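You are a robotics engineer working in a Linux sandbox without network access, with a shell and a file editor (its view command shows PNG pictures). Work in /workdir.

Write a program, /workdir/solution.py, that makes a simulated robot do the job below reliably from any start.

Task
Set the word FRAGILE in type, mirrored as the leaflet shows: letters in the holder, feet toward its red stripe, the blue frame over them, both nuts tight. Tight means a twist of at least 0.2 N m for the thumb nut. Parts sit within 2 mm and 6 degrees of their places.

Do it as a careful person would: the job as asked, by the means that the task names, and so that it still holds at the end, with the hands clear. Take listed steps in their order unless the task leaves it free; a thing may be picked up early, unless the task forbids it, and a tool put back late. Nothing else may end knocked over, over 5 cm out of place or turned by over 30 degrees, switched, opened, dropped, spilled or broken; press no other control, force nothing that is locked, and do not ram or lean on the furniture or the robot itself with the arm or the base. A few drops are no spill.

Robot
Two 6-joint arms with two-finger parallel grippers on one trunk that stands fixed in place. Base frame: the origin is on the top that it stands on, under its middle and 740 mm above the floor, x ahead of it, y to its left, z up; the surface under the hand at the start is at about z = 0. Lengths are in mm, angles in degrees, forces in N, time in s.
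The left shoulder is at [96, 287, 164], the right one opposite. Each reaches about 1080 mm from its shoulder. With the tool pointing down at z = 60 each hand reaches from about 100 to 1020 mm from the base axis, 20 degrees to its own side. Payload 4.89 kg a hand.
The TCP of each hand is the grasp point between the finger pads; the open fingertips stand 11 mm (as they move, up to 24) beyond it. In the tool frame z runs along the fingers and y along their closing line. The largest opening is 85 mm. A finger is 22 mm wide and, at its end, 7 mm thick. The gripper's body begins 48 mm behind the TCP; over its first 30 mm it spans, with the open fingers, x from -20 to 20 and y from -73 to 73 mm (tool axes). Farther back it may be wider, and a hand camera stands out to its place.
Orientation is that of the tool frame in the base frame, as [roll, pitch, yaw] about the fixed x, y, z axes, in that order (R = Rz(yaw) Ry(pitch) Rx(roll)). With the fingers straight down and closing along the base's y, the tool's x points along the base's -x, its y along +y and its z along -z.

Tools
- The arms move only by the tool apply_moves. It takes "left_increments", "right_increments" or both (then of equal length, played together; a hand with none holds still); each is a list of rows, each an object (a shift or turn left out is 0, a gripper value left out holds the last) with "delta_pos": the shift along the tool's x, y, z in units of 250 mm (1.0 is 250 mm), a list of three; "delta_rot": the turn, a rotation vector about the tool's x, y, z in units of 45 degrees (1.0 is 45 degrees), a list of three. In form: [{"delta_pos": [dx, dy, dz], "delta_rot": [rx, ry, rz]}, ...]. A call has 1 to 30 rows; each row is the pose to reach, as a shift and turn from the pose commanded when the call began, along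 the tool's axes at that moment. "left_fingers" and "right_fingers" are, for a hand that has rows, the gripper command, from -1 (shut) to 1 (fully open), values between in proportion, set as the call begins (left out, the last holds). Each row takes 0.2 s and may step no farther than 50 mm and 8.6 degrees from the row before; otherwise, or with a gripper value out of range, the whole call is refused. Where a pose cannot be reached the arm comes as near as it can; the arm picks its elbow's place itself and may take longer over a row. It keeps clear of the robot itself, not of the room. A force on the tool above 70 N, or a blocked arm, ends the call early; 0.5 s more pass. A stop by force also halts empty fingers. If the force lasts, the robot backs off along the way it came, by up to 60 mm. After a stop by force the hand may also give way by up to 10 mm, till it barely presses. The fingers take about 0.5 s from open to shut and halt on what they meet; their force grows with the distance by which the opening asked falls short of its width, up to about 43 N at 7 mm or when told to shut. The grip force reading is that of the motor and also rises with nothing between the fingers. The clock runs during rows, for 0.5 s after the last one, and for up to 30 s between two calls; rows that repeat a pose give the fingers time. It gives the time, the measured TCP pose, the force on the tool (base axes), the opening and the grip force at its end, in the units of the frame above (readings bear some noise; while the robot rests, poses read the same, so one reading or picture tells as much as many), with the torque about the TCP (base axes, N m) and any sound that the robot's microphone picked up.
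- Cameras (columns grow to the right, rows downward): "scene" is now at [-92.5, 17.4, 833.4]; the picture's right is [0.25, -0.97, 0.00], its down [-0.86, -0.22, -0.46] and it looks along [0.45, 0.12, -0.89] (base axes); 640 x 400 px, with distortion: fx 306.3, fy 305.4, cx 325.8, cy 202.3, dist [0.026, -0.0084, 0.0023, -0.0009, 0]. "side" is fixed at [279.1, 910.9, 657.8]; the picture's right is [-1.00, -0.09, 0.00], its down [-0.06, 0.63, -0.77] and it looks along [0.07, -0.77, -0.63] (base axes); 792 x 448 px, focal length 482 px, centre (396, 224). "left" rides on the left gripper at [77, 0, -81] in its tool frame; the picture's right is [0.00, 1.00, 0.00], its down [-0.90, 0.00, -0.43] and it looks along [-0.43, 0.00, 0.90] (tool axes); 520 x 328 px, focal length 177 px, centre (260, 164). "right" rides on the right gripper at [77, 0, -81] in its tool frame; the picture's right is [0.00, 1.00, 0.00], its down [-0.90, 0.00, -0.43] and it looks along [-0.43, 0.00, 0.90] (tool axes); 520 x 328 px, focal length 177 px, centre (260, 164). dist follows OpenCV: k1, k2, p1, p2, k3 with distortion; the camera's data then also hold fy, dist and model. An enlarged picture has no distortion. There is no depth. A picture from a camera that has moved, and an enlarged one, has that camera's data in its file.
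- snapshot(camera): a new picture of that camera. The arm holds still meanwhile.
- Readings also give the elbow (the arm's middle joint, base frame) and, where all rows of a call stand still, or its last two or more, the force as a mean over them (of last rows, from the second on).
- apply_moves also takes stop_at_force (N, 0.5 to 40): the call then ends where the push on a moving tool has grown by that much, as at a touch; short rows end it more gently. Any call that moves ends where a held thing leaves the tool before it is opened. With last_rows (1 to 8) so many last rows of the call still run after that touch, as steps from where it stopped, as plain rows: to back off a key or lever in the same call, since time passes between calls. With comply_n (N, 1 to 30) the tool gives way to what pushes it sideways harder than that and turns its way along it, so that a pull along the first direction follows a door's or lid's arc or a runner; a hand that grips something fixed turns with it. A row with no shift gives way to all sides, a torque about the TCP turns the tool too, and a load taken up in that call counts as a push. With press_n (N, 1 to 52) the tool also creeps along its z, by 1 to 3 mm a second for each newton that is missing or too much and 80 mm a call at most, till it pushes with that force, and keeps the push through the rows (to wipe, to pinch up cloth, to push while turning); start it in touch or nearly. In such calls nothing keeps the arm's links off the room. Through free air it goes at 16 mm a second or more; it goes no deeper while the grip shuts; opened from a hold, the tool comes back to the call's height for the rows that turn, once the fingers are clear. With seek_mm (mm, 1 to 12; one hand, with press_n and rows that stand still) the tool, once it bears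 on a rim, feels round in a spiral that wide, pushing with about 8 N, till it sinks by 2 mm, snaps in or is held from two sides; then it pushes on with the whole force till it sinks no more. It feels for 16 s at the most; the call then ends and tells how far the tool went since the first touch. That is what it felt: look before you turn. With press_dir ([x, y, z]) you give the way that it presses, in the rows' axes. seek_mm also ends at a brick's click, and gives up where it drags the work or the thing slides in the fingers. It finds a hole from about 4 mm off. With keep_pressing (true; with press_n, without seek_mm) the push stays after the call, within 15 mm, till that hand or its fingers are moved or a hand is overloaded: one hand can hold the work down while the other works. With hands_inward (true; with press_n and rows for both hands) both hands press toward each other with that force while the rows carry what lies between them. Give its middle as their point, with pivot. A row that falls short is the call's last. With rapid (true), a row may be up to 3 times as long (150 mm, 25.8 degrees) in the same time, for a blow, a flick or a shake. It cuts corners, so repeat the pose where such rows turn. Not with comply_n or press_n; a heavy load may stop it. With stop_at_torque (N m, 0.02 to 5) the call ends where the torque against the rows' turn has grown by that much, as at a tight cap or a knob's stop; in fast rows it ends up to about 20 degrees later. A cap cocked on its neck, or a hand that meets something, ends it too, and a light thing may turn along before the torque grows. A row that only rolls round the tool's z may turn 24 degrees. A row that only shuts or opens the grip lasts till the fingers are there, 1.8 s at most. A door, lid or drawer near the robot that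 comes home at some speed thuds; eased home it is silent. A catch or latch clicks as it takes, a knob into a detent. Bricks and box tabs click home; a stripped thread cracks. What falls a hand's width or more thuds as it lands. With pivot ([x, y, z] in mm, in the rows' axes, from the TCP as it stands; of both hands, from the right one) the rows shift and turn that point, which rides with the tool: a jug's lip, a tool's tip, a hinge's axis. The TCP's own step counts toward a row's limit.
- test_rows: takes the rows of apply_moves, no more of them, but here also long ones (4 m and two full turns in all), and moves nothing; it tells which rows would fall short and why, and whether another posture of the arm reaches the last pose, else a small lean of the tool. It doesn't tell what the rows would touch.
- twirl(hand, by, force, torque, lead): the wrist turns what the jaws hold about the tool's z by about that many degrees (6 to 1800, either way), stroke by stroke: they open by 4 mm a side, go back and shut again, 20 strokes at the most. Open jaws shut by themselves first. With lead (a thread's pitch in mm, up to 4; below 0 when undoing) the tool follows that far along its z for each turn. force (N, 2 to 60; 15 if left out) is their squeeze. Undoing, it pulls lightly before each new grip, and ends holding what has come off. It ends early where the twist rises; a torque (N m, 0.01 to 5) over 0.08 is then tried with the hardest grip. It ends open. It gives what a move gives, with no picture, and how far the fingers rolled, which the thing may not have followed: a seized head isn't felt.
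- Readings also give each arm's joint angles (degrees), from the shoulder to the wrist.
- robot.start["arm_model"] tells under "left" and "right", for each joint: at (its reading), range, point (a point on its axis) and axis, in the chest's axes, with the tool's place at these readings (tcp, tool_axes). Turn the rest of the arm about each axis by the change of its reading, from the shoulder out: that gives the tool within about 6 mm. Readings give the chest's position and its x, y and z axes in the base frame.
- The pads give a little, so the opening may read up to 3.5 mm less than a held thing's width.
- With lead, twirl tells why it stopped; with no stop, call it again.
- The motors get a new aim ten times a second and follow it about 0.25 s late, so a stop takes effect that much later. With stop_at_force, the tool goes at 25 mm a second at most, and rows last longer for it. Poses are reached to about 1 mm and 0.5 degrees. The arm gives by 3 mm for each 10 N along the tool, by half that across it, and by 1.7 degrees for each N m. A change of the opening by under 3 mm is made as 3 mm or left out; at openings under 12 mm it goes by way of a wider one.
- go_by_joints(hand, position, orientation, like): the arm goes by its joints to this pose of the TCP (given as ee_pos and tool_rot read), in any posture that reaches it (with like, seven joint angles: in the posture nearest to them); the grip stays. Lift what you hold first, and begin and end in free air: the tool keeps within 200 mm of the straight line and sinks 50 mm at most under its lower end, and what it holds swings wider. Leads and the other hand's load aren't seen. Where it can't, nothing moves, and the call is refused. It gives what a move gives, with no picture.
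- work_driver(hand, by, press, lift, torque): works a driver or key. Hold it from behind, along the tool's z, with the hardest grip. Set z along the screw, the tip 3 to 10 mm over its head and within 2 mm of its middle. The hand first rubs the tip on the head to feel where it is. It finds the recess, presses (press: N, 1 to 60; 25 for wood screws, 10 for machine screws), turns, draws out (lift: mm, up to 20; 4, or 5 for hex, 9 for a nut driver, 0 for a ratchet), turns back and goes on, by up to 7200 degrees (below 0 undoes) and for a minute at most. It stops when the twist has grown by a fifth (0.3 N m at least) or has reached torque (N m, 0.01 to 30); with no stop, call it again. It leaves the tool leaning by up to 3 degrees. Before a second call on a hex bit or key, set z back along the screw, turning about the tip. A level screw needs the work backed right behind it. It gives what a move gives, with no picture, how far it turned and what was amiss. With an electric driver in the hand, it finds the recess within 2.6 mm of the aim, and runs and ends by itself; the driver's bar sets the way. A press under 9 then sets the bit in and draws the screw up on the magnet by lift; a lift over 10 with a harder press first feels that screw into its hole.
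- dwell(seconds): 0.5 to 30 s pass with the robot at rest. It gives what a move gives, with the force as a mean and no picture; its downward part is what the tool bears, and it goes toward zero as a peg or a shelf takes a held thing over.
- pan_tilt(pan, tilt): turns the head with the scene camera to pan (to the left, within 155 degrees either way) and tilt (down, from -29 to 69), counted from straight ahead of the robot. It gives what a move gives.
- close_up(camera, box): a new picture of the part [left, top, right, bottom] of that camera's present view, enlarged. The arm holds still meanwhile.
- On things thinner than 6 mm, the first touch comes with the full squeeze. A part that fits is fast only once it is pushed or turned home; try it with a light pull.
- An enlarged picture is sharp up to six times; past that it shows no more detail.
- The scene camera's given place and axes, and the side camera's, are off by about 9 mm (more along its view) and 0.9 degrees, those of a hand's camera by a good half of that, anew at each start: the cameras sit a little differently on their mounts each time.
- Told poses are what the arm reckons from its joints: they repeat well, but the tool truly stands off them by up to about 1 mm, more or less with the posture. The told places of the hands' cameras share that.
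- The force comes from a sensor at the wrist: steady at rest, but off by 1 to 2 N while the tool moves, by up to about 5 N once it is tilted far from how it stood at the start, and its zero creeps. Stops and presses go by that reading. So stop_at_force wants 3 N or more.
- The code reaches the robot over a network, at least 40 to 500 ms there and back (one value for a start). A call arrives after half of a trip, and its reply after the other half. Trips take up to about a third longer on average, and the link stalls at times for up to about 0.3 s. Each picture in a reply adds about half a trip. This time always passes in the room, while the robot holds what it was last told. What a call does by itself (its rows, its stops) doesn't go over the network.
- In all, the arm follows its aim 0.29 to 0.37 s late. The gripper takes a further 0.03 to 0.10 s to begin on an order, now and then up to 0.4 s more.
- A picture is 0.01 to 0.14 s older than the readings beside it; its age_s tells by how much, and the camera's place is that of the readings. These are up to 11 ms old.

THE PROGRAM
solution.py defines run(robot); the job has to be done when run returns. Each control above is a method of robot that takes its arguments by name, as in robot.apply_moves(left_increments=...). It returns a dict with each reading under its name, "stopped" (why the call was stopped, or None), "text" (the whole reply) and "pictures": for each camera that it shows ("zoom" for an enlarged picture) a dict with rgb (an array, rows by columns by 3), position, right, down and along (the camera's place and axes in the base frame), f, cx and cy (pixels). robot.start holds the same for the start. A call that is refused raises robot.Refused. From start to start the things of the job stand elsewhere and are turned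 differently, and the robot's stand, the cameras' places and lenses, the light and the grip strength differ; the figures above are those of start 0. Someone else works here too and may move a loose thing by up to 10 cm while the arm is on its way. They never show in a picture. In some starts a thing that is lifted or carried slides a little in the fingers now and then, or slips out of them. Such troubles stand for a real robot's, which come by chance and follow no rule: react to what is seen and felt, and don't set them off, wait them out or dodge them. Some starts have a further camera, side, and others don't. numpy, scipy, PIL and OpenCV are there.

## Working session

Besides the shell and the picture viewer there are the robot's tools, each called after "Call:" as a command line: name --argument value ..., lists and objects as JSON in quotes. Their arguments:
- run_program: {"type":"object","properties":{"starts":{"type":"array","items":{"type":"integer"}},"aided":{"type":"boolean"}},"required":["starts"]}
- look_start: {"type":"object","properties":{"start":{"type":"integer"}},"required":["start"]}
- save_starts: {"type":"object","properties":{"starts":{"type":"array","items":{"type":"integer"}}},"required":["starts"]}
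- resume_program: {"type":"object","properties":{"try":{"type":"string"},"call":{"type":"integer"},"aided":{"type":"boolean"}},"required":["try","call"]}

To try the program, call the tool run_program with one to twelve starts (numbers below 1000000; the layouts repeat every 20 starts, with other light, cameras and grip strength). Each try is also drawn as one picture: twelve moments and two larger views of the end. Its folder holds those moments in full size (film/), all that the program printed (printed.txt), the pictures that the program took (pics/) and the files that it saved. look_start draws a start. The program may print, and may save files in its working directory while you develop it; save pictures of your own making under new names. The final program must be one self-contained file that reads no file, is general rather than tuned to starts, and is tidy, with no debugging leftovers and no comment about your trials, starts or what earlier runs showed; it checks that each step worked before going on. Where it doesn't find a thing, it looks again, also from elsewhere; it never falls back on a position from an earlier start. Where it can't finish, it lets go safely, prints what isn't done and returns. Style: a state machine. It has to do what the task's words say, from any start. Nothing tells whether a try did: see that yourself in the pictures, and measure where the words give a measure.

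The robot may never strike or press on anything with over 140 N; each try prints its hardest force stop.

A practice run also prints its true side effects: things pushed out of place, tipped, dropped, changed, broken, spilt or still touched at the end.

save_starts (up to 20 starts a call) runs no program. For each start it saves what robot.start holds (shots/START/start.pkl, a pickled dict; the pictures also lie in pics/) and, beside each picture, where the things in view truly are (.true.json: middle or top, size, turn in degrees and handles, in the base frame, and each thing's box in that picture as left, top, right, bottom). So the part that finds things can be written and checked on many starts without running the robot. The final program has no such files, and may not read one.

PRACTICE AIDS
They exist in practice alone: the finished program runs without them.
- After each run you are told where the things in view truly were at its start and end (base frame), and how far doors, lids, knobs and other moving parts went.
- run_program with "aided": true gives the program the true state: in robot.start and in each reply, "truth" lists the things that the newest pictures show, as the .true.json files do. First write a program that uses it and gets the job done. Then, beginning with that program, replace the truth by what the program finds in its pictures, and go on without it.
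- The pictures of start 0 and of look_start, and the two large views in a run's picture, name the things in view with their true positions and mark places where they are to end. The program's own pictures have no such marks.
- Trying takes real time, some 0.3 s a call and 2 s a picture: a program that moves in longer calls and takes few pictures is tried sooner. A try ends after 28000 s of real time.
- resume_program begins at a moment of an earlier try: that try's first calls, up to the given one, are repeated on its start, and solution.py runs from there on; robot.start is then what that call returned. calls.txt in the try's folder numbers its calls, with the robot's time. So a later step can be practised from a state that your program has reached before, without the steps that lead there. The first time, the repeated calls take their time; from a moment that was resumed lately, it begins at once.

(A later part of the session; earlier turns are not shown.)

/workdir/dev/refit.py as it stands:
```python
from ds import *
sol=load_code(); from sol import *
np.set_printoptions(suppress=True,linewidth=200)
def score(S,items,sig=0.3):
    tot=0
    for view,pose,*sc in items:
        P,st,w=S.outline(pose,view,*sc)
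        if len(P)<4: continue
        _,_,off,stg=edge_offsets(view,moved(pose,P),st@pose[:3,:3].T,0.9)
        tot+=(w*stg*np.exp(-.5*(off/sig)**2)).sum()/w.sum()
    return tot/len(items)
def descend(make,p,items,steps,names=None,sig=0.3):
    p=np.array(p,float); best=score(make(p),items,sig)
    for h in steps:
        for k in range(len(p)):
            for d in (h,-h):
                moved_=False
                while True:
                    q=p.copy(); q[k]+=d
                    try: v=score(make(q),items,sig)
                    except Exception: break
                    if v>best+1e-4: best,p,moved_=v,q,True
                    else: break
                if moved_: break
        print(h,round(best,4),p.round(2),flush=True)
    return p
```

```bash
cd /workdir/dev/parts; cat 40_bench.py 50_arm.py
```

```text
# ---------------------------------------------------------------- what lies where

NUTS, SPARES = ('first nut', 'second nut'), set(GLYPHS) - set(WORD)
PLACES = {name: shift((3 - k) * PITCH, 0, FLOOR) for k, name in enumerate(WORD)}
PLACES['frame'] = shift(z=PAD_TOP)
PLACES.update({label: shift(s * STUD_PLACE, 0, PAD_TOP + FRAME_HEIGHT) for label, s in zip(NUTS, (1, -1))})
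SYMMETRY = {'I': (0, 180), 'frame': (0, 180), 'nut': range(0, 360, 30)}
LEAFLET = [(x, y, z) for x, z in ((0, 0), (173, 266)) for y in (-210, 210)]
RISER_HEIGHT = 18.0


def kind_of(label):
    return label.split()[-1]


def seats(label):
    """The poses, in the holder's frame, in which a part is right in its place."""
    return [PLACES[label] @ turn(Z, way) for way in SYMMETRY.get(kind_of(label), (0,))]


def levelled(pose):
    return axes(pose[:3, 0], Z, pose[:3, 3] * (1, 1, 0))


class Bench:
    """What is known of the things on the table."""

    def __init__(self):
        self.holder = self.leaflet = self.risers = None
        self.assembly = SHAPES['holder']    # the holder with all that is fitted to it
        self.fitted = {}                    # poses in the holder's frame, by the labels of their places
        self.tight = set()
        self.loose = []
        self.unclear = []                   # spots where something may lie
        self.bare = []                      # spots of bare table

    @property
    def wanted(self):
        """The empty places of the step that is next."""
        steps = ([label for label in step if label not in self.fitted] for step in (WORD, ['frame'], NUTS))
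        return next(filter(None, steps), [])

    def labels(self, part):
        return [label for label in self.wanted if kind_of(label) == part.kind]

    def needs(self, part):
        if part.kind == 'letter':
            return set(self.wanted) & set(WORD) and SPARES <= {other.kind for other in self.loose}
        return self.labels(part)

    def record(self, label, pose):
        """Notes a part as fitted at this pose in the holder's frame, or with None as missing."""
        self.fitted = {key: value for key, value in {**self.fitted, label: pose}.items() if value is not None}
        self.tight &= set(self.fitted)
        solids = [solid for key, value in self.fitted.items() for solid in SHAPES[kind_of(key)].placed(value)]
        self.assembly = Shape(SHAPES['holder'].solids + solids, 3.0)

    def screens(self, but=None):
        return [(SHAPES[kind_of(label)], self.holder @ pose) for label, pose in self.fitted.items() if label != but]

    def taken(self):
        """The middles of the small parts that are known."""
        return [moved(pose, shape.middle) for shape, pose in self.screens() if shape is not SHAPES['frame']] + [
            part.middle for part in self.loose if part.kind != 'frame']

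    def replace(self, old, new):
        self.loose = [part for part in self.loose if part is not old] + ([new] if new else [])

    def ground(self, point):
        """About how high a part would rest there."""
        x, y, _ = np.abs(moved(inv(self.holder), point))
        return (PAD_TOP + FRAME_HEIGHT if 'frame' in self.fitted else 17) if x < 140 and y < 30 else BOARD_HEIGHT / 2

    def blocks(self, floor, without=None, assembly=True, doubt=6.0):
        """Everything on the table as blocks for a Room, over a floor of this height."""
        blocks = [(shift(z=floor - 500), (3000, 3000, 500), 0),
                  (shift(-40, 0, 300), (20, 0, 500), 50),    # the mast of the robot's head
                  (self.leaflet @ turn(Y, -57) @ shift(160, 0, -100), (160, 210, 100), doubt),
                  (self.leaflet @ shift(750), (500, 3000, 3000), doubt)]    # the wall behind the leaflet
        if self.risers is not None:
            blocks += [(self.risers @ shift(s * 93), (14, 34, RISER_HEIGHT), 0) for s in (-1, 1)]
        if assembly and self.holder is not None:
            blocks += self.assembly.boxes(self.holder, 1)
        return blocks + [box for part in self.loose if part is not without for box in SHAPES[part.kind].boxes(part.pose, 1)]

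    def find_leaflet(self, overview):
        """Gives the part of the table that the leaflet hides."""
        score, self.leaflet = overview.leaflet()
        if score < 0.3:
            raise Setback("the leaflet wasn't found")
        return overview.covered(moved(self.leaflet, LEAFLET), 6)

    def sight_holder(self, overview):
        """The holder's pose as the overview shows it, perhaps end for end."""
        hidden = self.find_leaflet(overview)
        mask = overview.blue if 'frame' in self.fitted else overview.pale
        guesses = [levelled(overview.bar(mask & ~hidden, 140, 30, self.assembly.middle[2])[1])]
        guesses += [] if self.holder is None else [self.holder]
        return max((locate(self.assembly, guess, overview.view_of(guess[:3, 3]), 12, (-3, -1.5, 0, 1.5, 3),
                           (5, 5, 10, 0.01, 0.01, 2)) for guess in guesses), key=lambda found: found.share).pose

    def list_parts(self, overview):
        """Finds the loose parts, the spots that stay unclear and the bare table."""
        hidden, self.loose, self.unclear = self.find_leaflet(overview), [], []
        large = overview.covered(moved(self.holder, self.assembly.corners), 2)
        score, pose = overview.bar(overview.blue & ~hidden, 136, 24, RISER_HEIGHT + 4)
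        if 'frame' not in self.fitted and score > 0.3:
            self.loose.append(Sighting('frame', shift(z=RISER_HEIGHT) @ pose, 0, 0))
            self.risers = pose if self.risers is None else self.risers
            large |= overview.covered(moved(self.loose[0].pose, SHAPES['frame'].corners), 3)
        self.collect(overview, hidden | large)
        if len(self.taken()) < len(GLYPHS) + len(NUTS):
            self.collect(overview, hidden)
        spots = grid(range(120, 600, 20), range(-300, 420, 20)).reshape(-1, 3)
        bare = ndimage.uniform_filter(np.float32(overview.table), int(64 / overview.STEP))
        self.bare = spots[bare[overview.cell(spots)] > 0.98]

    def collect(self, overview, hidden):
        """Adds the small parts that the overview shows beside those known."""
        tried = list(self.unclear)
        while len(tried) < 40:
            for shape, pose in self.screens() + [(SHAPES[part.kind], part.pose) for part in self.loose]:
                hidden = hidden | (shape is not SHAPES['frame'] and overview.covered(moved(pose, shape.corners), 3))
            for point in overview.candidates(hidden):
                view = overview.view_of(point)
                spot = view.onto(point, self.ground(view.onto(point, 30)) + 17) - 17 * Z
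                if all(length(spot - old) > 12 for old in tried):
                    break
            else:
                return
            tried.append(spot)
            part = recognise(view, spot, 26, self.taken())
            self.replace(None, part)
            self.unclear += [] if part else [spot]

    def seated(self, label, views):
        """The pose of a part in the holder's frame if the views show it in its place, else None."""
        kind = kind_of(label)
        heights = (0, 3, 6) if kind == 'nut' else (0,)
        starts = [shift(z=z) @ self.holder @ self.fitted.get(label, PLACES[label]) for z in heights]
        screens = self.screens(but=label) + [(SHAPES['holder'], self.holder)]
        found = max((fit(SHAPES[kind], start, views, (1.5, 1.5, 1.2, 1.5, 1.5, 8 if kind == 'nut' else 2), screens=screens)
                     for start in starts), key=lambda found: found.share)
        pose = inv(self.holder) @ found.pose
        offset = np.abs(pose[:3, 3] - PLACES[label][:3, 3])
        if kind in WORD:
            faces = filter(None, (read_face(found.pose, view) for view in views))
            _, _, name, facing = max(faces, key=lambda face: face[0], default=(0, 0, None, None))
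            if name != kind or gap(facing, found.pose)[1] > 90:
                return None
        level_enough = angle(pose[:3, 2], Z) < (1.2 if kind == 'frame' else 5)
        placed = offset[:2].max() < 2 and offset[2] < 2 + heights[-1] and level_enough
        return pose if found.share > 0.45 and placed else None


# ---------------------------------------------------------------- the arms

UPPER_ARM, FOREARM, WRIST_LINK, WRIST_OFFSET, HAND_LENGTH = 425.0, 392.0, 100.0, 134.0, 242.0
OPEN = 85.0
SAFE_HEIGHT = 360.0
HEIGHTS = (0, 115, 150, 210, 290, SAFE_HEIGHT)    # at which the hand may travel
FINGER = ((0, 8, 7), (4, 11, 7), (9, 11, 9), (16, 12, 13), (26, 12, 16), (38, 14, 22), (50, 20, 34), (62, 20, 40))
HAND = [(0, y, -66, 24) for y in (-48, -24, 0, 24, 48)] + [(0, 0, z, 46) for z in (-105, -145, -190)] + [
    (82, 0, -96, 34), (-42, 0, -105, 28)]


def hand_balls(opening):
    """The hand as balls (x, y, z, radius) in the tool frame."""
    fingers = [(x * wide, side * (opening / 2 + y * thick), finger_reach(opening) - back, 0)
               for back, wide, thick in FINGER for x in (-1, 0, 1) for y in (0, 0.5, 1) for side in (-1, 1)]
    return np.array(fingers + HAND, float)


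class Room:
    """Obstacles as rounded boxes: (pose, half sizes, radius)."""

    def __init__(self, blocks):
        back = inv(np.array([pose for pose, _, _ in blocks]))
        self.turns, self.shifts = back[:, :3, :3], back[:, :3, 3:]
        self.halves = np.array([half for _, half, _ in blocks], float)[..., None]
        self.radii = np.array([radius for _, _, radius in blocks], float)[:, None]

    def clearance(self, balls):
        out = np.abs(self.turns @ balls[:, :3].T + self.shifts) - self.halves
        distance = np.sqrt((np.maximum(out, 0) ** 2).sum(1)) + np.minimum(out.max(1), 0)
        return (distance - self.radii - balls[:, 3]).min()


class Link:
    """The robot and its latest readings."""

    def __init__(self, robot):
        self.robot, self.reading = robot, robot.start

    def call(self, control, **arguments):
        self.reading = getattr(self.robot, control)(**arguments)
        return self.reading['stopped']


class Arm:
    def __init__(self, link, name):
        self.link, self.name = link, name
        self.side = 1 if name == 'right' else -1
        start = link.robot.start
        self.shoulder = np.add(start['arm_model'][name]['point'][0], start['chest position'])
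        self.aim = self.pose
        self.parking = self.tucked(-150 * self.side)
        self.camera = Camera(link.robot, name, lambda: self.pose, (5, 5, 5, 0.6, 0.6, 0.6))

    @property
    def pose(self):
        pose = shift(*self.link.reading[self.name + '_ee_pos'])
        pose[:3, :3] = Rotation.from_euler('xyz', self.link.reading[self.name + '_tool_rot'], degrees=True).as_matrix()
        return pose

    @property
    def opening(self):
        return self.link.reading[self.name + '_width']

    @property
    def force(self):
        return np.array(self.link.reading[self.name + '_wrist_force'])

    @property
    def parked(self):
        return gap(self.aim, self.parking)[0] < 20

    def plane(self, place, along):
        """The wrist's centre, the heading of the arm's plane and the direction of the wrist link in it."""
        wrist = place - HAND_LENGTH * along
        x, y, _ = wrist - self.shoulder
        heading = np.degrees(np.arctan2(y, x) - self.side * np.arcsin(min(WRIST_OFFSET / np.hypot(x, y), 1)))
        return wrist, heading, unit(cross(along, level(heading + 90)))

    def roll(self, pose):
        """The angle of the last joint."""
        link = self.plane(pose[:3, 3], pose[:3, 2])[2]
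        return np.degrees(np.arctan2(link @ pose[:3, 1], -link @ pose[:3, 0]))

    def rolled(self, place, along, roll):
        return axes(-self.plane(place, along)[2], along, place) @ turn(Z, roll)

    def tucked(self, heading):
        """A high pose near the arm's base, in which it can swing round freely."""
        place = self.shoulder + 380 * level(heading) + self.side * WRIST_OFFSET * level(heading + 90)
        return self.rolled(np.r_[place[:2], SAFE_HEIGHT], -Z, 0)

    def posture(self, pose):
        """The wrist's centre, heading, the forearm's end in the arm's plane and its distance from the shoulder."""
        wrist, heading, link = self.plane(pose[:3, 3], pose[:3, 2])
        end = wrist - WRIST_LINK * link - self.side * WRIST_OFFSET * level(heading + 90)
        return wrist, heading, end, length(end - self.shoulder)

    def strain(self, pose):
        """How awkward a pose is for this arm; infinite where it is out of reach."""
        _, heading, end, stretch = self.posture(pose)
        lean, roll = angle(pose[:3, 2], -Z), abs(self.roll(pose))
        behind = (end - self.shoulder) @ level(heading) < 20
        if behind or not 162 < stretch < 800 or lean > 66 or roll > 169 or abs(heading) > 165:
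            return np.inf
        return (lean / 30) ** 2 + max(0, 215 - stretch) / 25 + max(0, stretch - 740) / 30 + max(0, roll - 150) / 20

    def link_balls(self, pose):
        """Wrist and forearm, and the upper arm, as balls in the base frame."""
        wrist, heading, end, stretch = self.posture(pose)
        along, aside = (end - self.shoulder) / stretch, level(heading + 90)
        run = np.clip((stretch ** 2 + UPPER_ARM ** 2 - FOREARM ** 2) / (2 * stretch), 0, UPPER_ARM)
        elbow = self.shoulder + run * along + np.sqrt(UPPER_ARM ** 2 - run ** 2) * cross(along, aside)
        offset = self.side * WRIST_OFFSET * aside
        lower = np.vstack([wrist, end + offset, np.linspace(end, elbow, 7)])
        upper = np.linspace(self.shoulder, elbow, 7) + offset
        return np.c_[lower, np.full(9, 55)], np.c_[upper, np.full(7, 66)]

    def balls(self, pose, hand):
        return np.vstack([np.c_[moved(pose, hand[:, :3]), hand[:, 3]], self.link_balls(pose)[0]])

    def path(self, start, end, arc=False, step=45.0):
        """Poses for rows from one pose to another, straight or round the arm's base, within the wrist's range."""
        rolls = self.roll(start), self.roll(end)
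        polar = [np.log(complex(*(pose[:3, 3] - self.shoulder)[:2])) for pose in (start, end)]
        steady = gap(start, end)[1] < 20 and abs(rolls[1] - rolls[0]) < 90 and not arc
        rotation = untwist(inv(start) @ end) * [0, 0, 0, 1, 1, 1]

        def at(share):
            between = start + share * (end - start)
            place = between[:3, 3]
            if steady:
                return shift(*(place - start[:3, 3])) @ start @ twist(share * rotation)
            if arc:
                spot = np.exp(polar[0] + share * (polar[1] - polar[0]))
                place[:2] = self.shoulder[:2] + [spot.real, spot.imag]
            return self.rolled(place, unit(between[:3, 2]), rolls[0] + share * (rolls[1] - rolls[0]))

        shares = np.linspace(0, 1, 2 if steady else 17)
        samples = [at(share) for share in shares]
        rows = np.cumsum([0] + [max(*np.divide(gap(a, b), (step, 7.6)), 1e-6) for a, b in zip(samples, samples[1:])])
        count = int(np.ceil(rows[-1]))
        return [at(share) for share in np.interp(np.arange(1, count + 1) / count * rows[-1], rows, shares)]

    def legs(self, corners, arcs=()):
        return [self.path(a, b, k in arcs) for k, (a, b) in enumerate(zip(corners, corners[1:])) if max(gap(a, b)) > 0.01]

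    def high_road(self, start, end, height=SAFE_HEIGHT):
        """Legs that rise, draw the hand in, swing it round and reach out again."""
        start_in, end_in = (self.tucked(self.side * min(self.side * self.posture(pose)[1], 30)) for pose in (start, end))
        return self.legs([start, raised(start, height), start_in, end_in, raised(end, height), end], [2])

    def route(self, start, end, room, hand):
        """The lowest clear way between two poses as a list of legs, or None."""
        ends = [(pose[:3, 3], room.clearance(self.balls(pose, hand)) - 1) for pose in (start, end)]

        def clear(pose):
            margin = min(12, *(least + 0.1 * length(pose[:3, 3] - place) for place, least in ends))
            return room.clearance(self.balls(pose, hand)) >= margin

        in_front = all(self.side * self.posture(pose)[1] > -100 for pose in (start, end))
        low_roads = (self.legs([start, raised(start, height), raised(end, height), end], arcs)
                     for height in HEIGHTS for arcs in ([], [1]) if in_front)
        for legs in itertools.chain(low_roads, (self.high_road(start, end, height) for height in HEIGHTS[2:])):
            poses = [start] + sum(legs, [])
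            halves = [shift(*(b - a)[:3, 3] / 2) @ a for a, b in zip(poses, poses[1:])]
            if all(np.isfinite(self.strain(pose)) for pose in poses[3:]) and all(map(clear, poses + halves)):
                return legs
        return None

    def rows(self, poses):
        rows, rotation = [], np.zeros(3)
        for pose in poses:
            step = untwist(inv(self.aim) @ pose)
            rotation = min((step[3:], step[3:] - 360 * unit(step[3:])), key=lambda way: length(way - rotation))
            rows.append({'delta_pos': (step[:3] / 250).tolist(), 'delta_rot': (rotation / 45).tolist()})
        return {self.name + '_increments': rows}

    def can_follow(self, legs):
        """Asks the robot whether it gets through these legs without meeting itself."""
        stride = sum(map(len, legs)) // (29 - len(legs)) + 1
        poses = [pose for leg in legs for pose in leg[::-stride][::-1]]
        try:
            return not poses or 'every row is in reach' in self.link.robot.test_rows(**self.rows(poses))['text']
        except self.link.robot.Refused:
            return False

    def settle(self, aim):
        """Keeps track of the commanded pose, from which the rows count and which the readings only round."""
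        step = untwist(inv(aim) @ self.pose)
        step[:3] *= 1 if length(step[:3]) > 1.3 else 0.3
        step[3:] *= 1 if length(step[3:]) > 0.8 else 0.3
        self.aim = aim @ twist(step)

    def play(self, poses, **options):
        """Plays the poses as rows; gives the reason if the robot stopped early."""
        for first in range(0, len(poses), 20):
            part = poses[first:first + 20]
            stopped = self.link.call('apply_moves', **self.rows(part), **options)
            self.settle(part[-1])
            if stopped or gap(self.pose, part[-1])[0] > 15:
                return stopped or 'it fell short'
        return None

    def follow(self, legs):
        for leg in legs:
            stopped = self.play(leg)
            if stopped:
                raise Setback(f'the {self.name} arm stopped: {stopped}')

    def go(self, pose, step=45.0):
        self.follow([self.path(self.aim, pose, step=step)])

    def feel(self, pose, step, force):
        """Moves toward a pose till the hand meets something; tells whether it did."""
        return bool(self.play(self.path(self.aim, pose, step=step), stop_at_force=force))

    def set_fingers(self, opening):
        if abs(opening - self.opening) > 2:
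            self.play([self.aim] * 3, **{self.name + '_fingers': opening / 42.5 - 1})

    def look(self, point, zoom):
        view = self.camera.look(point, zoom)
        view.screens = [(finger_screen(self.opening), view.tool)]
        return view

    def viewpoints(self, target, distance, side=None):
        """Poses from which the camera sees a target, the best first: from above, or from the side given."""
        options = []
        for yaw, lean, off_axis in itertools.product(range(0, 360, 15), (0, -20, 20), (15, 30, 40)):
            pose = axes(level(yaw), -Z, (0, 0, 0)) @ turn(Y, lean)
            sight = pose[:3, :3] @ turn(Y, -off_axis)[:3, 2]
            pose[:3, 3] = target - distance * sight - moved(pose, self.camera.mount[:3, 3])
            cost = self.strain(pose) + abs(self.roll(pose) - self.roll(self.aim)) / 300 + abs(off_axis - 22) / 30
            options.append((cost + (0 if side is None else angle(-sight, side) / 8), pose))
        return sorted((option for option in options if np.isfinite(option[0])), key=lambda option: option[0])
```

```bash
cd /workdir/dev/parts; cat 60_plan.py
```

```text
# ---------------------------------------------------------------- choosing a grip

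STANDOFF = 75.0    # how far back along the fingers an approach begins
HOVER = 62.0       # the height at which a part's underside is carried
CLUTTER = 44.0     # the height of the loose parts
SLACK = 15.0       # how much wider than a part the fingers open


@dataclass(eq=False)
class Faces:
    """Two opposite faces by which a part can be held."""
    across: np.ndarray
    width: float
    half: float      # half their breadth
    bottom: float
    top: float
    middle: float    # the height at which they are taken
    depth: float     # how far the fingertips reach past that
    least: float     # the area that a pad has to cover

    def covered(self, grip, bottom, top):
        """The area under a pad, between two heights."""
        points = grid(np.arange(0.5 - self.half, self.half), np.arange(bottom + 0.5, top))
        points = points[..., :1] * cross(Z, self.across) + points[..., 1:2] * Z
        x, _, z = moved(inv(grip), points).T
        return np.sum(np.abs(x) < np.minimum(11, 8 + finger_reach(self.width) - z), where=z < finger_reach(self.width))


def faces_of(part):
    if part.kind == 'frame':
        return [Faces(Y, 47.8, 30, 0, FRAME_HEIGHT, 4, 2.5, 90)]
    if part.kind != 'nut':
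        return [Faces(Y, 24.8, 10.3, 9.5, 31, 23, 9, 130), Faces(X, 20.6, 12.4, 0, 31, 22, 9, 130)]
    up = part.pose[2, :3]
    ways = [unit(cross(up, Z))] if 8 < angle(up, Z) < 172 else [level(way) for way in range(15, 180, 30)]
    return [Faces(way, 25.1, 3.5, 4, NUT_HEIGHT, 8.5, 5.5, 30) for way in ways]


@dataclass(eq=False)
class Plan:
    arm: Arm
    part: Sighting
    faces: Faces
    grip: np.ndarray           # the tool's pose in the part's frame
    cost: float
    goal: np.ndarray = None    # where the part is to go
    label: str = None          # its place in the holder, or None if it is set down for a new grip

    @property
    def grasp(self):
        return self.part.pose @ self.grip

    @property
    def standoff(self):
        return self.grasp @ shift(z=-STANDOFF)

    def over(self, pose):
        """The tool's pose that holds the part over this pose of it, at carrying height."""
        lowest = moved(pose, SHAPES[self.part.kind].corners)[:, 2].min()
        return shift(z=max(HOVER - lowest, 20)) @ pose @ self.grip

    def balls(self):
        """The hand with the part in it."""
        points = moved(inv(self.grip), SHAPES[self.part.kind].points[::7])
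        return np.vstack([hand_balls(self.faces.width), np.c_[points, np.ones(len(points))]])


class Planner:
    def __init__(self, bench, arms):
        self.bench, self.arms = bench, arms
        self.failures = []    # arm, tool pose and added cost of grips that didn't work

    def room(self, arm, floor, **choice):
        blocks = self.bench.blocks(floor, **choice)
        for other in self.arms:
            blocks.append((shift(*other.shoulder) @ shift(z=-80), (0, 0, 80), 80))
            if other is not arm:
                blocks += [(shift(*ball[:3]), (0, 0, 0), ball[3]) for ball in np.vstack(other.link_balls(other.parking))]
        return Room(blocks)

    def switch(self, arm):
        """The cost of going over to this arm."""
        return 1.5 * (arm.parked and not all(other.parked for other in self.arms))

    def effort(self, arm, pose, start=None):
        """The cost of a pose, counting the way there and earlier failures near it."""
        strain = arm.strain(pose)
        if np.isfinite(strain):
            strain += sum(cost for other, old, cost in self.failures if other is arm and max(gap(old, pose)) < 9)
            strain += abs(arm.roll(pose) - arm.roll(arm.aim if start is None else start)) / 250
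        return strain + (self.switch(arm) if start is None else 0)

    def grips(self, part, floor, leans):
        """Grips as (faces, pose, cost) whose fingertips stay above the floor."""
        up = part.pose[2, :3]
        for faces, lean in itertools.product(faces_of(part), leans):
            along = turn(faces.across, lean)[:3, :3] @ -Z
            rise = up - faces.across * (up @ faces.across)
            if angle(-along, up) > 66:
                continue
            grip = axes(cross(faces.across, along), along,
                        faces.middle * Z + (faces.depth - finger_reach(faces.width)) * along)
            tips = np.vstack([hand_balls(faces.width + slack)[:36, :3] for slack in (0, SLACK)])
            if faces.bottom > 8:
                grip = shift(z=max(0, faces.bottom + 0.5 - moved(grip, tips)[:, 2].min())) @ grip
            grip = shift(*rise / (rise @ up) * max(0, floor - moved(part.pose @ grip, tips)[:, 2].min())) @ grip
            area = faces.covered(grip, faces.bottom, faces.top)
            if area >= faces.least and not (faces.bottom > 8 and faces.covered(grip, -1, faces.bottom - 0.5)):
                for way in (0, 180):
                    yield faces, grip @ turn(Z, way), 2 * faces.least / area

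    def picks(self, part, floor, leans):
        """Plans, as yet without a goal, by which an arm gets a part off the table; the best first."""
        plans = []
        rooms = [self.room(arm, floor - 2.1, without=part) for arm in self.arms]
        for (faces, grip, cost), (arm, room) in itertools.product(self.grips(part, floor, leans), zip(self.arms, rooms)):
            plan, hand = Plan(arm, part, faces, grip, cost), hand_balls(faces.width + SLACK)
            plan.cost += self.effort(arm, plan.grasp) + arm.strain(plan.standoff) / 2
            if np.isfinite(plan.cost):
                clearance = min(room.clearance(arm.balls(plan.grasp @ shift(z=-back), hand))
                                for back in (0, 12, 25, 45, STANDOFF))
                plans += [plan] * int(clearance >= 2)
        return sorted(plans, key=lambda plan: plan.cost)

    def into_holder(self, part, floor):
        """The best plan that takes a part straight to its place, or None."""
        plans = []
        for plan in self.picks(part, floor, [0]):
            if part.kind != 'nut' and abs(plan.faces.across @ Y) < 0.9:
                continue
            arm, hand = plan.arm, hand_balls(plan.faces.width + SLACK)
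            room = self.room(arm, 0, without=part, assembly=False)
            for label in self.bench.labels(part):
                for goal in (self.bench.holder @ seat for seat in seats(label)):
                    pose = goal @ plan.grip
                    cost = plan.cost + self.effort(arm, pose, plan.grasp) + length((goal - part.pose)[:3, 3]) / 500
                    if cost < min([other.cost for other in plans], default=np.inf) and room.clearance(
                            arm.balls(pose, hand)) > 3:
                        plans.append(replace(plan, cost=cost, goal=goal, label=label))
        return plans[-1] if plans else None

    def free_spots(self, part):
        """Spots on the bare table with room all round, near the part and apart from each other."""
        room, spots = Room(self.bench.blocks(-200, without=part)), []
        ranked = [(max(0, 75 - room.clearance(np.array([[*spot[:2], 20, 0]]))), spot) for spot in self.bench.bare]
        for crowding, spot in sorted(ranked, key=lambda item: 8 * item[0] + length(item[1] - part.middle)):
            if crowding < 35 and all(length(spot - other) > 55 for other in spots):
                spots.append(spot)
        return spots[:10]

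    def set_downs(self, plan, attitude, spots):
        """The plan with each of its best goals on the bare table, in this attitude."""
        arm, plans = plan.arm, []
        if angle((attitude @ plan.grip)[:3, 2], -Z) > 66:
            return
        for (rank, spot), yaw in itertools.product(enumerate(spots), range(0, 360, 30)):
            goal = resting(SHAPES[plan.part.kind], turn(Z, yaw) @ attitude, spot)
            cost = self.effort(arm, goal @ plan.grip, plan.grasp) + rank / 6
            plans += [replace(plan, cost=plan.cost + cost + 10, goal=goal)] * int(np.isfinite(cost))
        room, hand = self.room(arm, -1.5, without=plan.part), hand_balls(plan.faces.width + SLACK)
        for plan in sorted(plans, key=lambda plan: plan.cost)[:40]:
            if all(room.clearance(arm.balls(plan.goal @ plan.grip @ shift(z=-back), hand)) > 2 for back in (0, 25, 50)):
                yield plan

    def by_stages(self, part, floor, stages):
        """The best plan that sets a part down from where it gets to its place with fewer stages, or None."""
        spots, plans = self.free_spots(part), []
        for plan in self.picks(part, floor, range(-165, 181, 15)):
            attitudes = [np.eye(4)] if stages == 1 else [turn(plan.faces.across, way) for way in (-90, 90)]
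            if len(plans) < 16:
                plans += [option for attitude in attitudes
                          for option in itertools.islice(self.set_downs(plan, attitude, spots), 2)]
        for plan in sorted(plans, key=lambda plan: plan.cost):
            staged = replace(part, pose=plan.goal)
            self.bench.replace(part, staged)
            onward = (part.kind == 'letter' and stages == 1) or self.plan(staged, stages - 1)
            self.bench.replace(staged, part)
            if onward:
                return plan
        return None

    def plan(self, part, stages):
        """A plan that needs this many stops on the table, or None. The fingertips stay above the boards if they can."""
        if stages and part.kind == 'frame':
            return None
        lowest = moved(part.pose, SHAPES[part.kind].corners)[:, 2].min()
        for floor in (BOARD_HEIGHT + 1, 1.5)[:1 + (lowest < 3)]:
            plan = self.by_stages(part, floor, stages) if stages else self.into_holder(part, floor)
            if plan:
                return plan
        return None

    def best(self, parts):
        for stages in range(3):
            plans = list(filter(None, (self.plan(part, stages) for part in parts)))
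            if plans:
                return min(plans, key=lambda plan: plan.cost)
        return None
```

```bash
cd /workdir/dev/parts; cat 70_job.py; cat ../lg.sh ../rv.py; ls ../../runs | tail -30
```

```text
# ---------------------------------------------------------------- the job

State = Enum('State', 'SURVEY TAKE_STOCK CHOOSE SEARCH INSPECT APPROACH PICK CARRY SET_DOWN ALIGN INSERT CHECK '
                      'TIGHTEN VERIFY RECOVER GIVE_UP DONE')
MOST_SETBACKS, MOST_STEPS = 14, 400
TORQUE, LEAD = 0.35, 1.0


class Job:
    """The state machine: each state is a method that gives the next state or raises a Setback."""

    def __init__(self, robot):
        self.link = Link(robot)
        self.arms = [Arm(self.link, name) for name in ('left', 'right')]
        self.bench = Bench()
        self.planner = Planner(self.bench, self.arms)
        self.head = self.head_views = self.sighted = None
        self.part = self.plan = self.label = self.descent = None
        self.views = []
        self.holding, self.swept, self.setbacks = False, False, 0

    def run(self):
        state = State.SURVEY
        for step in itertools.count():
            try:
                state = getattr(self, state.name.lower())()
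            except (Setback, self.link.robot.Refused) as setback:
                print(f'{state.name}: {setback}')
                self.setbacks += 1
                state = State.DONE if state is State.GIVE_UP else State.RECOVER
            if state is State.DONE:
                return
            if self.setbacks > MOST_SETBACKS or step > MOST_STEPS:
                state = State.GIVE_UP

    # ---- moving and looking

    def park(self, arm):
        if not arm.parked:
            legs = self.bench.leaflet is not None and arm.route(
                arm.aim, arm.parking, self.planner.room(arm, CLUTTER), hand_balls(arm.opening))
            arm.follow(legs or arm.high_road(arm.aim, arm.parking))

    def travel(self, arm, pose, hand=None, without=None):
        """Takes a hand to a pose by a clear way; tells whether there was one."""
        room = self.planner.room(arm, CLUTTER, without=without, doubt=6 if self.bench.holder is not None else 25)
        legs = arm.route(arm.aim, pose, room, hand_balls(arm.opening) if hand is None else hand)
        for other in self.arms:
            if legs and other is not arm:
                self.park(other)
        if legs is None or not arm.can_follow(legs):
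            return False
        self.arm = arm
        arm.follow(legs)
        return True

    def calibrate_camera(self, arm):
        if not arm.camera.calibrated:
            arm.set_fingers(OPEN)
            view = arm.camera.look(moved(arm.pose, -30 * Z), 1.6)
            arm.camera.calibrated = calibrate(view, OPEN) > 0.6
        return arm.camera.calibrated

    def look_at(self, target, distance, zoom, side=None, arm=None):
        """A hand camera's view of a target, from above or from a side, or None if no hand gets there."""
        options = [(cost + self.planner.switch(each) + 3 * (each is not (arm or each)), each, pose)
                   for each in self.arms for cost, pose in each.viewpoints(target, distance, side)]
        rooms = {each: self.planner.room(each, CLUTTER, doubt=20) for each in self.arms}
        clear = ((each, pose) for _, each, pose in sorted(options, key=lambda option: option[0])
                 if rooms[each].clearance(each.balls(pose, hand_balls(OPEN))) > 6)
        for each, pose in itertools.islice(clear, 12):
            if self.travel(each, pose) and self.calibrate_camera(each):
                return each.look(target, zoom)
        return None

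    def head_tiles(self):
        """Enlarged views of the head camera that cover the table."""
        if self.head is None:
            self.link.call('pan_tilt', pan=0, tilt=62)
            self.head = Camera(self.link.robot, 'scene', lambda: np.eye(4), (20, 20, 20, 0.08, 0.08, 0.9))
        head = self.head
        pixels = head.pixels(grid(range(0, 661, 30), range(-510, 631, 30))).reshape(-1, 2)
        zoom = min(6, 1600 / head.focal)
        size, overlap = head.size / zoom, 0.074 * head.focal
        low, high = np.maximum(pixels.min(0), 0), np.minimum(pixels.max(0), head.size)
        counts = np.ceil((high - low - overlap) / (size - overlap)).astype(int)
        centres = np.array(list(itertools.product(*map(np.linspace, low + size / 2, high - size / 2, counts))))
        return [head.enlarge(centre, zoom) for centre in centres
                if (np.abs(pixels - centre) < (size - overlap) / 2).all(1).any()]

    def holder_views(self, pose):
        """Measures the holder from both its sides and tells its ends apart by the stripe; gives the views."""
        bench, views = self.bench, []
        for way in sorted((-1, 1), key=lambda way: way * pose[0, 1]):
            view = self.look_at(moved(pose, 20 * Z), 200, 1.3, unit(Z + 0.6 * way * pose[:3, 1]))
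            if view:
                views.append(view)
                pose = locate(bench.assembly, pose, view, 30 if len(views) == 1 else 5, range(-4, 5, 2)).pose
        found = fit(bench.assembly, pose, views, (3, 3, 0.5, 0.1, 0.1, 1))
        if found.share < 0.4:
            raise Setback("the holder wasn't found")
        poses = [levelled(found.pose) @ turn(Z, way) for way in (0, 180)]
        redness = [stripe_redness(pose, views) for pose in poses]
        redness = [0.35 if value is None else value for value in redness]
        if abs(redness[0] - redness[1]) < 0.2:
            raise Setback("the holder's stripe wasn't found")
        bench.holder = poses[np.argmax(redness)]
        return views

    def see_holder(self, view, screens):
        """The holder's pose as one close view shows it."""
        bench = self.bench
        found = fit(bench.assembly, bench.holder, [view], (2.5, 2.5, 0.8, 0.12, 0.12, 1), screens=screens)
        if found.share < 0.35:
            raise Setback("the holder isn't where it was")
        bench.holder = levelled(found.pose)
        return found.pose

    def see_held(self, view):
        """Measures how the part sits in the fingers; gives its pose."""
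        plan, shape = self.plan, SHAPES[self.plan.part.kind]
        spread = (3, 0.25, 1.5, 0.4, 3, 0.4)
        found = fit(shape, view.tool @ inv(plan.grip), [view], spread, basis=view.tool)
        if found.share < 0.55:
            slides = (view.tool @ shift(x, 0, z) @ turn(Y, way) @ inv(plan.grip)
                      for x in (-4, 0, 4) for z in (-4, 0, 4, 8) for way in (-12, 0, 12))
            found = max((fit(shape, pose, [view], spread, basis=view.tool) for pose in slides), key=lambda f: f.share)
        if found.share < 0.4:
            raise Setback("the part isn't seen in the fingers")
        plan.grip = inv(found.pose) @ view.tool
        return found.pose

    def held_pose(self):
        return self.arm.pose @ inv(self.plan.grip)

    def let_go(self, slack):
        """Opens the fingers a little and draws them back."""
        arm = self.arm
        arm.set_fingers(min(arm.opening + slack, OPEN))
        self.holding = False
        arm.go(arm.aim @ shift(z=-55), 20)

    # ---- the states

    def survey(self):
        for arm in self.arms:
            self.park(arm)
        self.head_views = self.head_tiles()
        self.sighted = self.bench.sight_holder(Overview(self.head_views))
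        return State.TAKE_STOCK

    def take_stock(self):
        bench = self.bench
        self.views = self.holder_views(levelled(self.sighted))
        for label in reversed(PLACES):
            if label in bench.fitted or label == self.label:
                bench.record(label, bench.seated(label, self.views))
        sighted = min((self.sighted @ turn(Z, way) for way in (0, 180)), key=lambda pose: gap(pose, bench.holder)[1])
        view = self.head_views[0]
        self.head.error = inv(view.told) @ bench.holder @ inv(sighted) @ view.pose
        fit(bench.assembly, bench.holder, self.head_views, FIXED, (2, 1.5, 1, 1, 0.7, 0.7), camera=self.head)
        bench.list_parts(Overview(self.head_views))
        return State.CHOOSE

    def choose(self):
        bench = self.bench
        for self.label in NUTS:
            if self.label in bench.fitted and self.label not in bench.tight:
                return State.TIGHTEN
        self.label = None
        if not bench.wanted:
            return State.VERIFY
        self.plan = self.planner.best([part for part in bench.loose if bench.labels(part)])
        if self.plan is None:
            return State.SEARCH
        self.part = self.plan.part
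        return State.INSPECT

    def search(self):
        """Looks with a hand at what the head couldn't tell, and then all over the table."""
        bench = self.bench
        doubtful = [part for part in bench.loose if part.kind == 'letter' or bench.labels(part)]
        for self.part in (part for part in doubtful if not part.inspected):
            self.plan = None
            return State.INSPECT
        self.plan = self.planner.best([part for part in doubtful if bench.needs(part)])
        if self.plan:
            self.part = self.plan.part
            return State.INSPECT
        if bench.unclear:
            spot = bench.unclear.pop(0)
            view = self.look_at(spot + 17 * Z, 175, 2.2)
            bench.replace(None, view and recognise(view, spot, 22, bench.taken()))
        elif not self.swept:
            self.swept = True
            targets = grid((160, 330, 480), (450, 160, -130, -400)).reshape(-1, 3)
            views = filter(None, (self.look_at(target, 290, 1.3) for target in targets))
            bench.collect(Overview(list(views)), np.False_)
        else:
            raise Setback(f"no part that can be taken was found for: {', '.join(bench.wanted)}")
        return State.CHOOSE

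    def inspect(self):
        """A first close look at the part, from another side than the one from which it is to be taken."""
        bench, plan, part = self.bench, self.plan, self.part
        part.inspected, frame = True, part.kind == 'frame'
        sides = [unit(Z + 0.45 * way * plan.grasp[:3, 1]) for way in (-1, 1)] if plan else [None]
        side = min(sides, key=lambda side: min([np.inf] + [
            cost for cost, _ in (plan.arm if plan else self.arm).viewpoints(part.middle, 175, side)]))
        view = self.look_at(part.middle, 230 if frame else 175, 1.3 if frame else 2.2, side, plan and plan.arm)
        if view is None:
            raise Setback(f'no hand gets a view of the {part.kind}')
        bench.replace(part, None)
        spot = part.middle * (1, 1, 0) + bench.ground(part.middle) * Z
        found = refit(part, [view], 20) if frame else recognise(view, spot, 14, bench.taken())
        self.views = [view]
        if found and found.kind == 'letter' and found.pose[2, 2] > -0.5:
            facing = self.look_at(found.middle, 190, 2.6, unit(found.pose[:3, 2] + 0.8 * Z))
            found = facing and refit(found, [view, facing], 6)
            found = found and (named(found, facing) or found)
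            self.views = [facing, view]
        if found is None:
            raise Setback(f"the {part.kind} isn't where it was seen")
        self.part = replace(found, inspected=True)
        bench.replace(None, self.part)
        return State.APPROACH if bench.needs(self.part) else State.CHOOSE

    def approach(self):
        """Brings the open hand before the part and looks once more, at the part and at its neighbours."""
        bench, arrived = self.bench, None
        for _ in range(8):
            self.plan = plan = self.planner.best([self.part])
            if plan is None:
                return State.CHOOSE
            arm = plan.arm
            if arrived is arm and max(gap(arm.aim, plan.standoff)) < 14:
                return State.PICK
            if not self.travel(arm, plan.standoff):
                self.planner.failures.append((arm, plan.grasp, np.inf))
                continue
            if not self.calibrate_camera(arm):
                raise Setback(f"the {arm.name} camera doesn't see its fingers")
            arm.set_fingers(plan.faces.width + SLACK)
            view = arm.look(self.part.middle, 1.1 if self.part.kind == 'frame' else 2.2)
            arrived, views = arm, self.views + [view]
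            found = refit(self.part, views, 6)
            if found is None:
                raise Setback(f"the {self.part.kind} isn't where it was seen")
            bench.replace(self.part, found)
            self.part = found
            for other in bench.loose:
                if other is not found and other.kind != 'frame' and length(other.middle - found.middle) < 80:
                    bench.replace(other, refit(other, views, 8) or other)
        raise Setback(f'no way to the {self.part.kind} was found')

    def pick(self):
        arm, plan = self.arm, self.plan
        room = self.planner.room(arm, CLUTTER, without=plan.part)
        carry = arm.route(plan.over(plan.part.pose), plan.over(plan.goal), room, plan.balls())
        if carry is None or not arm.can_follow([[plan.grasp, plan.over(plan.part.pose)], *carry, [plan.goal @ plan.grip]]):
            self.planner.failures.append((arm, plan.goal @ plan.grip, np.inf))
            self.planner.failures.append((arm, plan.grasp, 2))
            return State.APPROACH
        self.planner.failures.append((arm, plan.grasp, 3))
        arm.go(plan.standoff)
        if arm.feel(plan.grasp, 5, 8) and gap(arm.pose, plan.grasp)[0] > 2.5:
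            raise Setback('the fingers met something')
        arm.set_fingers(0)
        if not -3.7 < arm.opening - plan.faces.width < 1.7:
            raise Setback(f'the fingers missed the {plan.part.kind}')
        self.holding, self.label = True, plan.label
        self.bench.replace(plan.part, None)
        return State.CARRY

    def carry(self):
        arm, plan = self.arm, self.plan
        arm.go(plan.over(plan.part.pose), 20)
        if not self.travel(arm, plan.over(plan.goal), plan.balls()):
            raise Setback(f'there is no way on with the {plan.part.kind}')
        self.descent = 0
        return State.ALIGN if plan.label else State.SET_DOWN

    def set_down(self):
        """Sets the part on the table, to be taken anew."""
        arm, plan = self.arm, self.plan
        self.see_held(arm.look(moved(self.held_pose(), SHAPES[plan.part.kind].middle), 2))
        arm.go(plan.over(plan.goal))
        arm.feel(shift(z=12) @ plan.goal @ plan.grip, 5, 6) or arm.feel(shift(z=-4) @ plan.goal @ plan.grip, 1.5, 4)
        self.part = replace(plan.part, pose=self.held_pose(), inspected=False)
        self.let_go(SLACK)
        self.bench.replace(None, self.part)
        return State.CHOOSE

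    def align(self):
        """Brings the part right over its place, seeing both in one picture."""
        arm, plan, shape = self.arm, self.plan, SHAPES[self.plan.part.kind]
        for _ in range(4):
            between = moved(self.held_pose(), shape.middle) - 14 * Z
            view = arm.look(between, 1.15 if plan.label == 'frame' else 1.8)
            held = self.see_held(view)
            holder = self.see_holder(view, [(shape, held)])
            plan.goal = min((holder @ seat for seat in seats(plan.label)), key=lambda goal: gap(goal, held)[1])
            if plan.part.kind == 'nut':
                plan.goal = axes(held[:3, 0], Z, plan.goal[:3, 3])
            self.descent = inv(view.tool) @ plan.goal @ plan.grip
            underside = shape.corners[shape.corners[:, 2] < 0.1]
            miss = moved(held, underside) - moved(plan.goal, underside)
            if length(miss[:, :2]).max() < (1 if plan.label == 'frame' else 0.7):
                break
            seat = arm.aim @ self.descent
            arm.go(shift(z=HOVER - plan.goal[2, 3]) @ seat)
            self.descent = inv(arm.aim) @ seat
        return State.INSERT

    def insert(self):
        arm, plan = self.arm, self.plan
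        seat = arm.aim @ self.descent
        first_touch, seated, force = {'frame': (29, 2.5, 14), 'nut': (11, 8, 5)}.get(plan.part.kind, (10, 2.5, 8))
        arm.feel(shift(z=first_touch) @ seat, 5, 6) or arm.feel(shift(z=-2.5) @ seat, 1.5, force)
        height = arm.pose[2, 3] - seat[2, 3]
        if height > seated:
            print(f'The {plan.label} stopped {height:.1f} mm above its place.')
            self.setbacks += 1
            arm.go(shift(z=HOVER - plan.goal[2, 3]) @ seat, 10)
            return State.ALIGN
        if plan.part.kind == 'nut':
            self.bench.record(plan.label, shift(z=height) @ PLACES[plan.label])
            arm.set_fingers(plan.faces.width + 11)
            self.holding = False
            return State.TIGHTEN
        self.let_go(11)
        return State.CHECK

    def check(self):
        bench, label = self.bench, self.label
        place = bench.holder @ PLACES[label]
        view = self.arm.look(moved(place, SHAPES[kind_of(label)].middle), 1.1 if label == 'frame' else 1.8)
        bench.record(label, bench.fitted.get(label, PLACES[label]))
        self.see_holder(view, [])
        bench.record(label, bench.seated(label, [view]))
        if label not in bench.fitted:
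            raise Setback(f"the {label} isn't in its place")
        return State.CHOOSE

    def tighten(self):
        bench, label = self.bench, self.label
        centre = moved(bench.holder, PLACES[label][:3, 3] + (6.5 + finger_reach(25)) * Z)
        if length(self.arm.aim[:3, 3] - centre) > 25:
            options = [(arm, arm.rolled(centre + 50 * Z, -Z, roll)) for arm in self.arms for roll in (-90, 0, 90)]
            options.sort(key=lambda option: self.planner.effort(*option))
            if not any(self.travel(arm, pose) for arm, pose in options):
                raise Setback(f'no hand gets to the {label}')
            self.arm.set_fingers(40)
            self.see_holder(self.arm.look(centre - 24 * Z, 1.8), [])
        arm = self.arm
        for _ in range(6):
            pose = arm.rolled(centre, -Z, arm.roll(arm.aim))
            if arm.feel(pose, 5, 10) and gap(arm.pose, pose)[0] > 3:
                raise Setback(f'the fingers met something at the {label}')
            stopped = self.link.call('twirl', hand=arm.name, by=1800, lead=LEAD, torque=TORQUE)
            arm.aim = arm.pose
            centre[:2] = arm.pose[:2, 3]
            if stopped:
                break
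        self.let_go(4)
        view = arm.look(centre - 24 * Z, 1.8)
        self.see_holder(view, [(SHAPES['nut'], bench.holder @ PLACES[label])])
        bench.record(label, bench.seated(label, [view]))
        down = label in bench.fitted and bench.fitted[label][2, 3] < PLACES[label][2, 3] + 1.8
        if not (down and 'torque asked' in (stopped or '')):
            raise Setback(f"the {label} isn't tight: {stopped or 'it turns freely'}")
        bench.tight.add(label)
        return State.CHOOSE

    def verify(self):
        bench = self.bench
        views = self.holder_views(bench.holder)
        amiss = [label for label in PLACES if bench.seated(label, views) is None]
        for arm in self.arms:
            self.park(arm)
        print(f"Not seen in place: {', '.join(amiss)}." if amiss else f'{WORD} is set, framed and clamped.')
        return State.DONE

    def recover(self):
        """Puts back what the hand still holds and draws it clear."""
        arm, plan = self.arm, self.plan
        arm.aim = arm.pose
        if self.holding and arm.opening > 8:
            self.holding = False
            arm.go(raised(arm.aim, plan.over(self.held_pose())[2, 3]), 10)
            self.travel(arm, plan.over(plan.part.pose), plan.balls())
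            arm.feel(shift(z=-HOVER - 20) @ arm.aim, 3, 5)
        if arm.aim[2, 3] < CLUTTER + 40:
            self.let_go(11 if arm.opening < 36 or self.plan.part.kind == 'frame' else 0)
        self.holding = False
        return State.SURVEY

    def give_up(self):
        bench = self.bench
        undone = [label for label in PLACES if label not in (bench.tight if label in NUTS else bench.fitted)]
        print(f"Giving up. Not done: {', '.join(undone) or 'the last check'}.")
        self.recover()
        for arm in self.arms:
            self.park(arm)
        return State.DONE


def run(robot):
    Job(robot).run()
#!/bin/bash
# lg.sh run from to : compact log
f=$(ls -d /workdir/runs/*$1 | tail -1)/log.txt
grep -v 'recognise.*None' $f | awk -v a=$2 -v b=$3 '$1>=a && $1<=b' | grep -v -e 'call apply_moves.*as much as was asked' -e "${4:-zzzz}" | sed 's/; the commanded.*//; s/ \[0\.[0-9]s\]//; s/,//g; s/  */ /g' | cut -c1-165
# views of a logged run
from refit import *
import sys
class C: pass
def rundir(r): return sorted(glob.glob(f'/workdir/runs/*{r}'))[-1]
def rview(r,n):
    d=pickle.load(open(f'{rundir(r)}/v{n:03d}.pkl','rb')); c=C(); c.mount,c.error,c.name=d['mount'],d['error'],d['name']; c.spread=[5,5,5,.6,.6,.6]
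    d['rgb']=cv2.imdecode(d['rgb'],1); v=d['view']=View(d['rgb'],d['told'],d['focal'],d['centre'],c); v.d=d; v.n=n
    if d['opening'] is not None: v.screens=[(finger_screen(d['opening']),v.tool)]
    return v
def rbench(r,n):
    """bench at the last state entered before view n"""
    S=[s for s in pickle.load(open(f'{rundir(r)}/states.pkl','rb')) if s[1]<n][-1]; b=S[2]; B=Bench()
    B.holder,B.leaflet,B.risers,B.bare=b['holder'],b['leaflet'],b['risers'],b['bare']; B.loose=[Sighting(k,p,1,1) for k,p in b['loose']]
    for l,p in b['fitted'].items(): B.record(l,p)
    B.grip,B.label,B.state=S[3],S[4],S[0]
    return B
def P(T): return np.r_[T[:3, 3].round(1), round(np.degrees(np.arctan2(T[1, 0], T[0, 0])), 1), round(angle(T[:3, 2], Z), 1)].tolist()
def pic(v,items=(),k=1,text=''):
    im=draw(sol,v.d,items,k); cv2.putText(im,f'v{v.n} {text}',(3,15),0,.55,(255,255,255),2); return im
if __name__=='__main__':
    mont([pic(rview(sys.argv[1],int(n))) for n in sys.argv[2:]],3,'/tmp/v/a.png')
010_start26
010_start28
010_start30
010_start39
011_start0
012_start0
013_start0
014_start101
014_start108
014_start110
014_start115
015_start101
016_start100
016_start102
016_start103
016_start104
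016_start105
016_start106
016_start107
016_start109
016_start111
016_start112
016_start113
016_start116
017_start120
017_start123
018_start140
018_start141
018_start142
018_start150
```

```bash
cd /workdir; cat dev/refit.py | head -30; for s in 141 142; do echo == $s; cat runs/018_start$s/printed.txt | cut -c1-200 | head -50; done
```

```text
from ds import *
sol=load_code(); from sol import *
np.set_printoptions(suppress=True,linewidth=200)
def score(S,items,sig=0.3):
    tot=0
    for view,pose,*sc in items:
        P,st,w=S.outline(pose,view,*sc)
        if len(P)<4: continue
        _,_,off,stg=edge_offsets(view,moved(pose,P),st@pose[:3,:3].T,0.9)
        tot+=(w*stg*np.exp(-.5*(off/sig)**2)).sum()/w.sum()
    return tot/len(items)
def descend(make,p,items,steps,names=None,sig=0.3):
    p=np.array(p,float); best=score(make(p),items,sig)
    for h in steps:
        for k in range(len(p)):
            for d in (h,-h):
                moved_=False
                while True:
                    q=p.copy(); q[k]+=d
                    try: v=score(make(q),items,sig)
                    except Exception: break
                    if v>best+1e-4: best,p,moved_=v,q,True
                    else: break
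                if moved_: break
        print(h,round(best,4),p.round(2),flush=True)
    return p
== 141
140 The R stopped 10.9 mm above its place.
146 The R stopped 11.8 mm above its place.
153 The R stopped 10.4 mm above its place.
160 The R stopped 9.7 mm above its place.
174 The R stopped 8.8 mm above its place.
181 The R stopped 5.7 mm above its place.
190 The R stopped 4.1 mm above its place.
197 The R stopped 8.3 mm above its place.
206 The R stopped 8.8 mm above its place.
213 The R stopped 8.0 mm above its place.
220 The R stopped 8.3 mm above its place.
227 The R stopped 10.0 mm above its place.
234 The R stopped 9.1 mm above its place.
240 The R stopped 7.5 mm above its place.
248 The R stopped 9.3 mm above its place.
250 Giving up. Not done: F, R, A, I, L, E, frame, first nut, second nut.
== 142
241 CARRY: the right arm stopped: stopped in row 4 (right hand): the held thing left the tool; the commanded pose is now the measured one
475 CARRY: the left arm stopped: stopped in row 13 (left hand): the held thing left the tool; the commanded pose is now the measured one
676 SET_DOWN: the part isn't seen in the fingers
678 RECOVER: the right arm stopped: stopped in row 2 (right hand): the held thing left the tool; the commanded pose is now the measured one
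840 SET_DOWN: the left arm stopped: stopped in row 3 (left hand): the arm was blocked (hand on something outside); the commanded pose is now the measured 
842 RECOVER: the left arm stopped: stopped in row 2 (left hand): the arm was blocked (hand on something outside); the commanded pose is now the measured o
843 RECOVER: the left arm stopped: stopped in row 2 (left hand): the arm was blocked (hand on something outside); the commanded pose is now the measured o
844 RECOVER: the left arm stopped: stopped in row 2 (left hand): the arm was blocked (hand on something outside); the commanded pose is now the measured o
845 RECOVER: the left arm stopped: stopped in row 2 (left hand): the arm was blocked (hand on something outside); the commanded pose is now the measured o
846 RECOVER: the left arm stopped: stopped in row 2 (left hand): the arm was blocked (hand on something outside); the commanded pose is now the measured o
848 RECOVER: the left arm stopped: stopped in row 2 (left hand): the arm was blocked (hand on something outside); the commanded pose is now the measured o
849 RECOVER: the left arm stopped: stopped in row 3 (left hand): the arm was blocked; the commanded pose is now the measured one
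851 RECOVER: the left arm stopped: stopped in row 2 (left hand): the arm was blocked (hand on something outside); the commanded pose is now the measured o
853 RECOVER: the left arm stopped: stopped in row 3 (left hand): the arm was blocked (hand on something outside); the commanded pose is now the measured o
985 The L stopped 31.6 mm above its place.
986 Giving up. Not done: R, I, L, frame, first nut, second nut.
```

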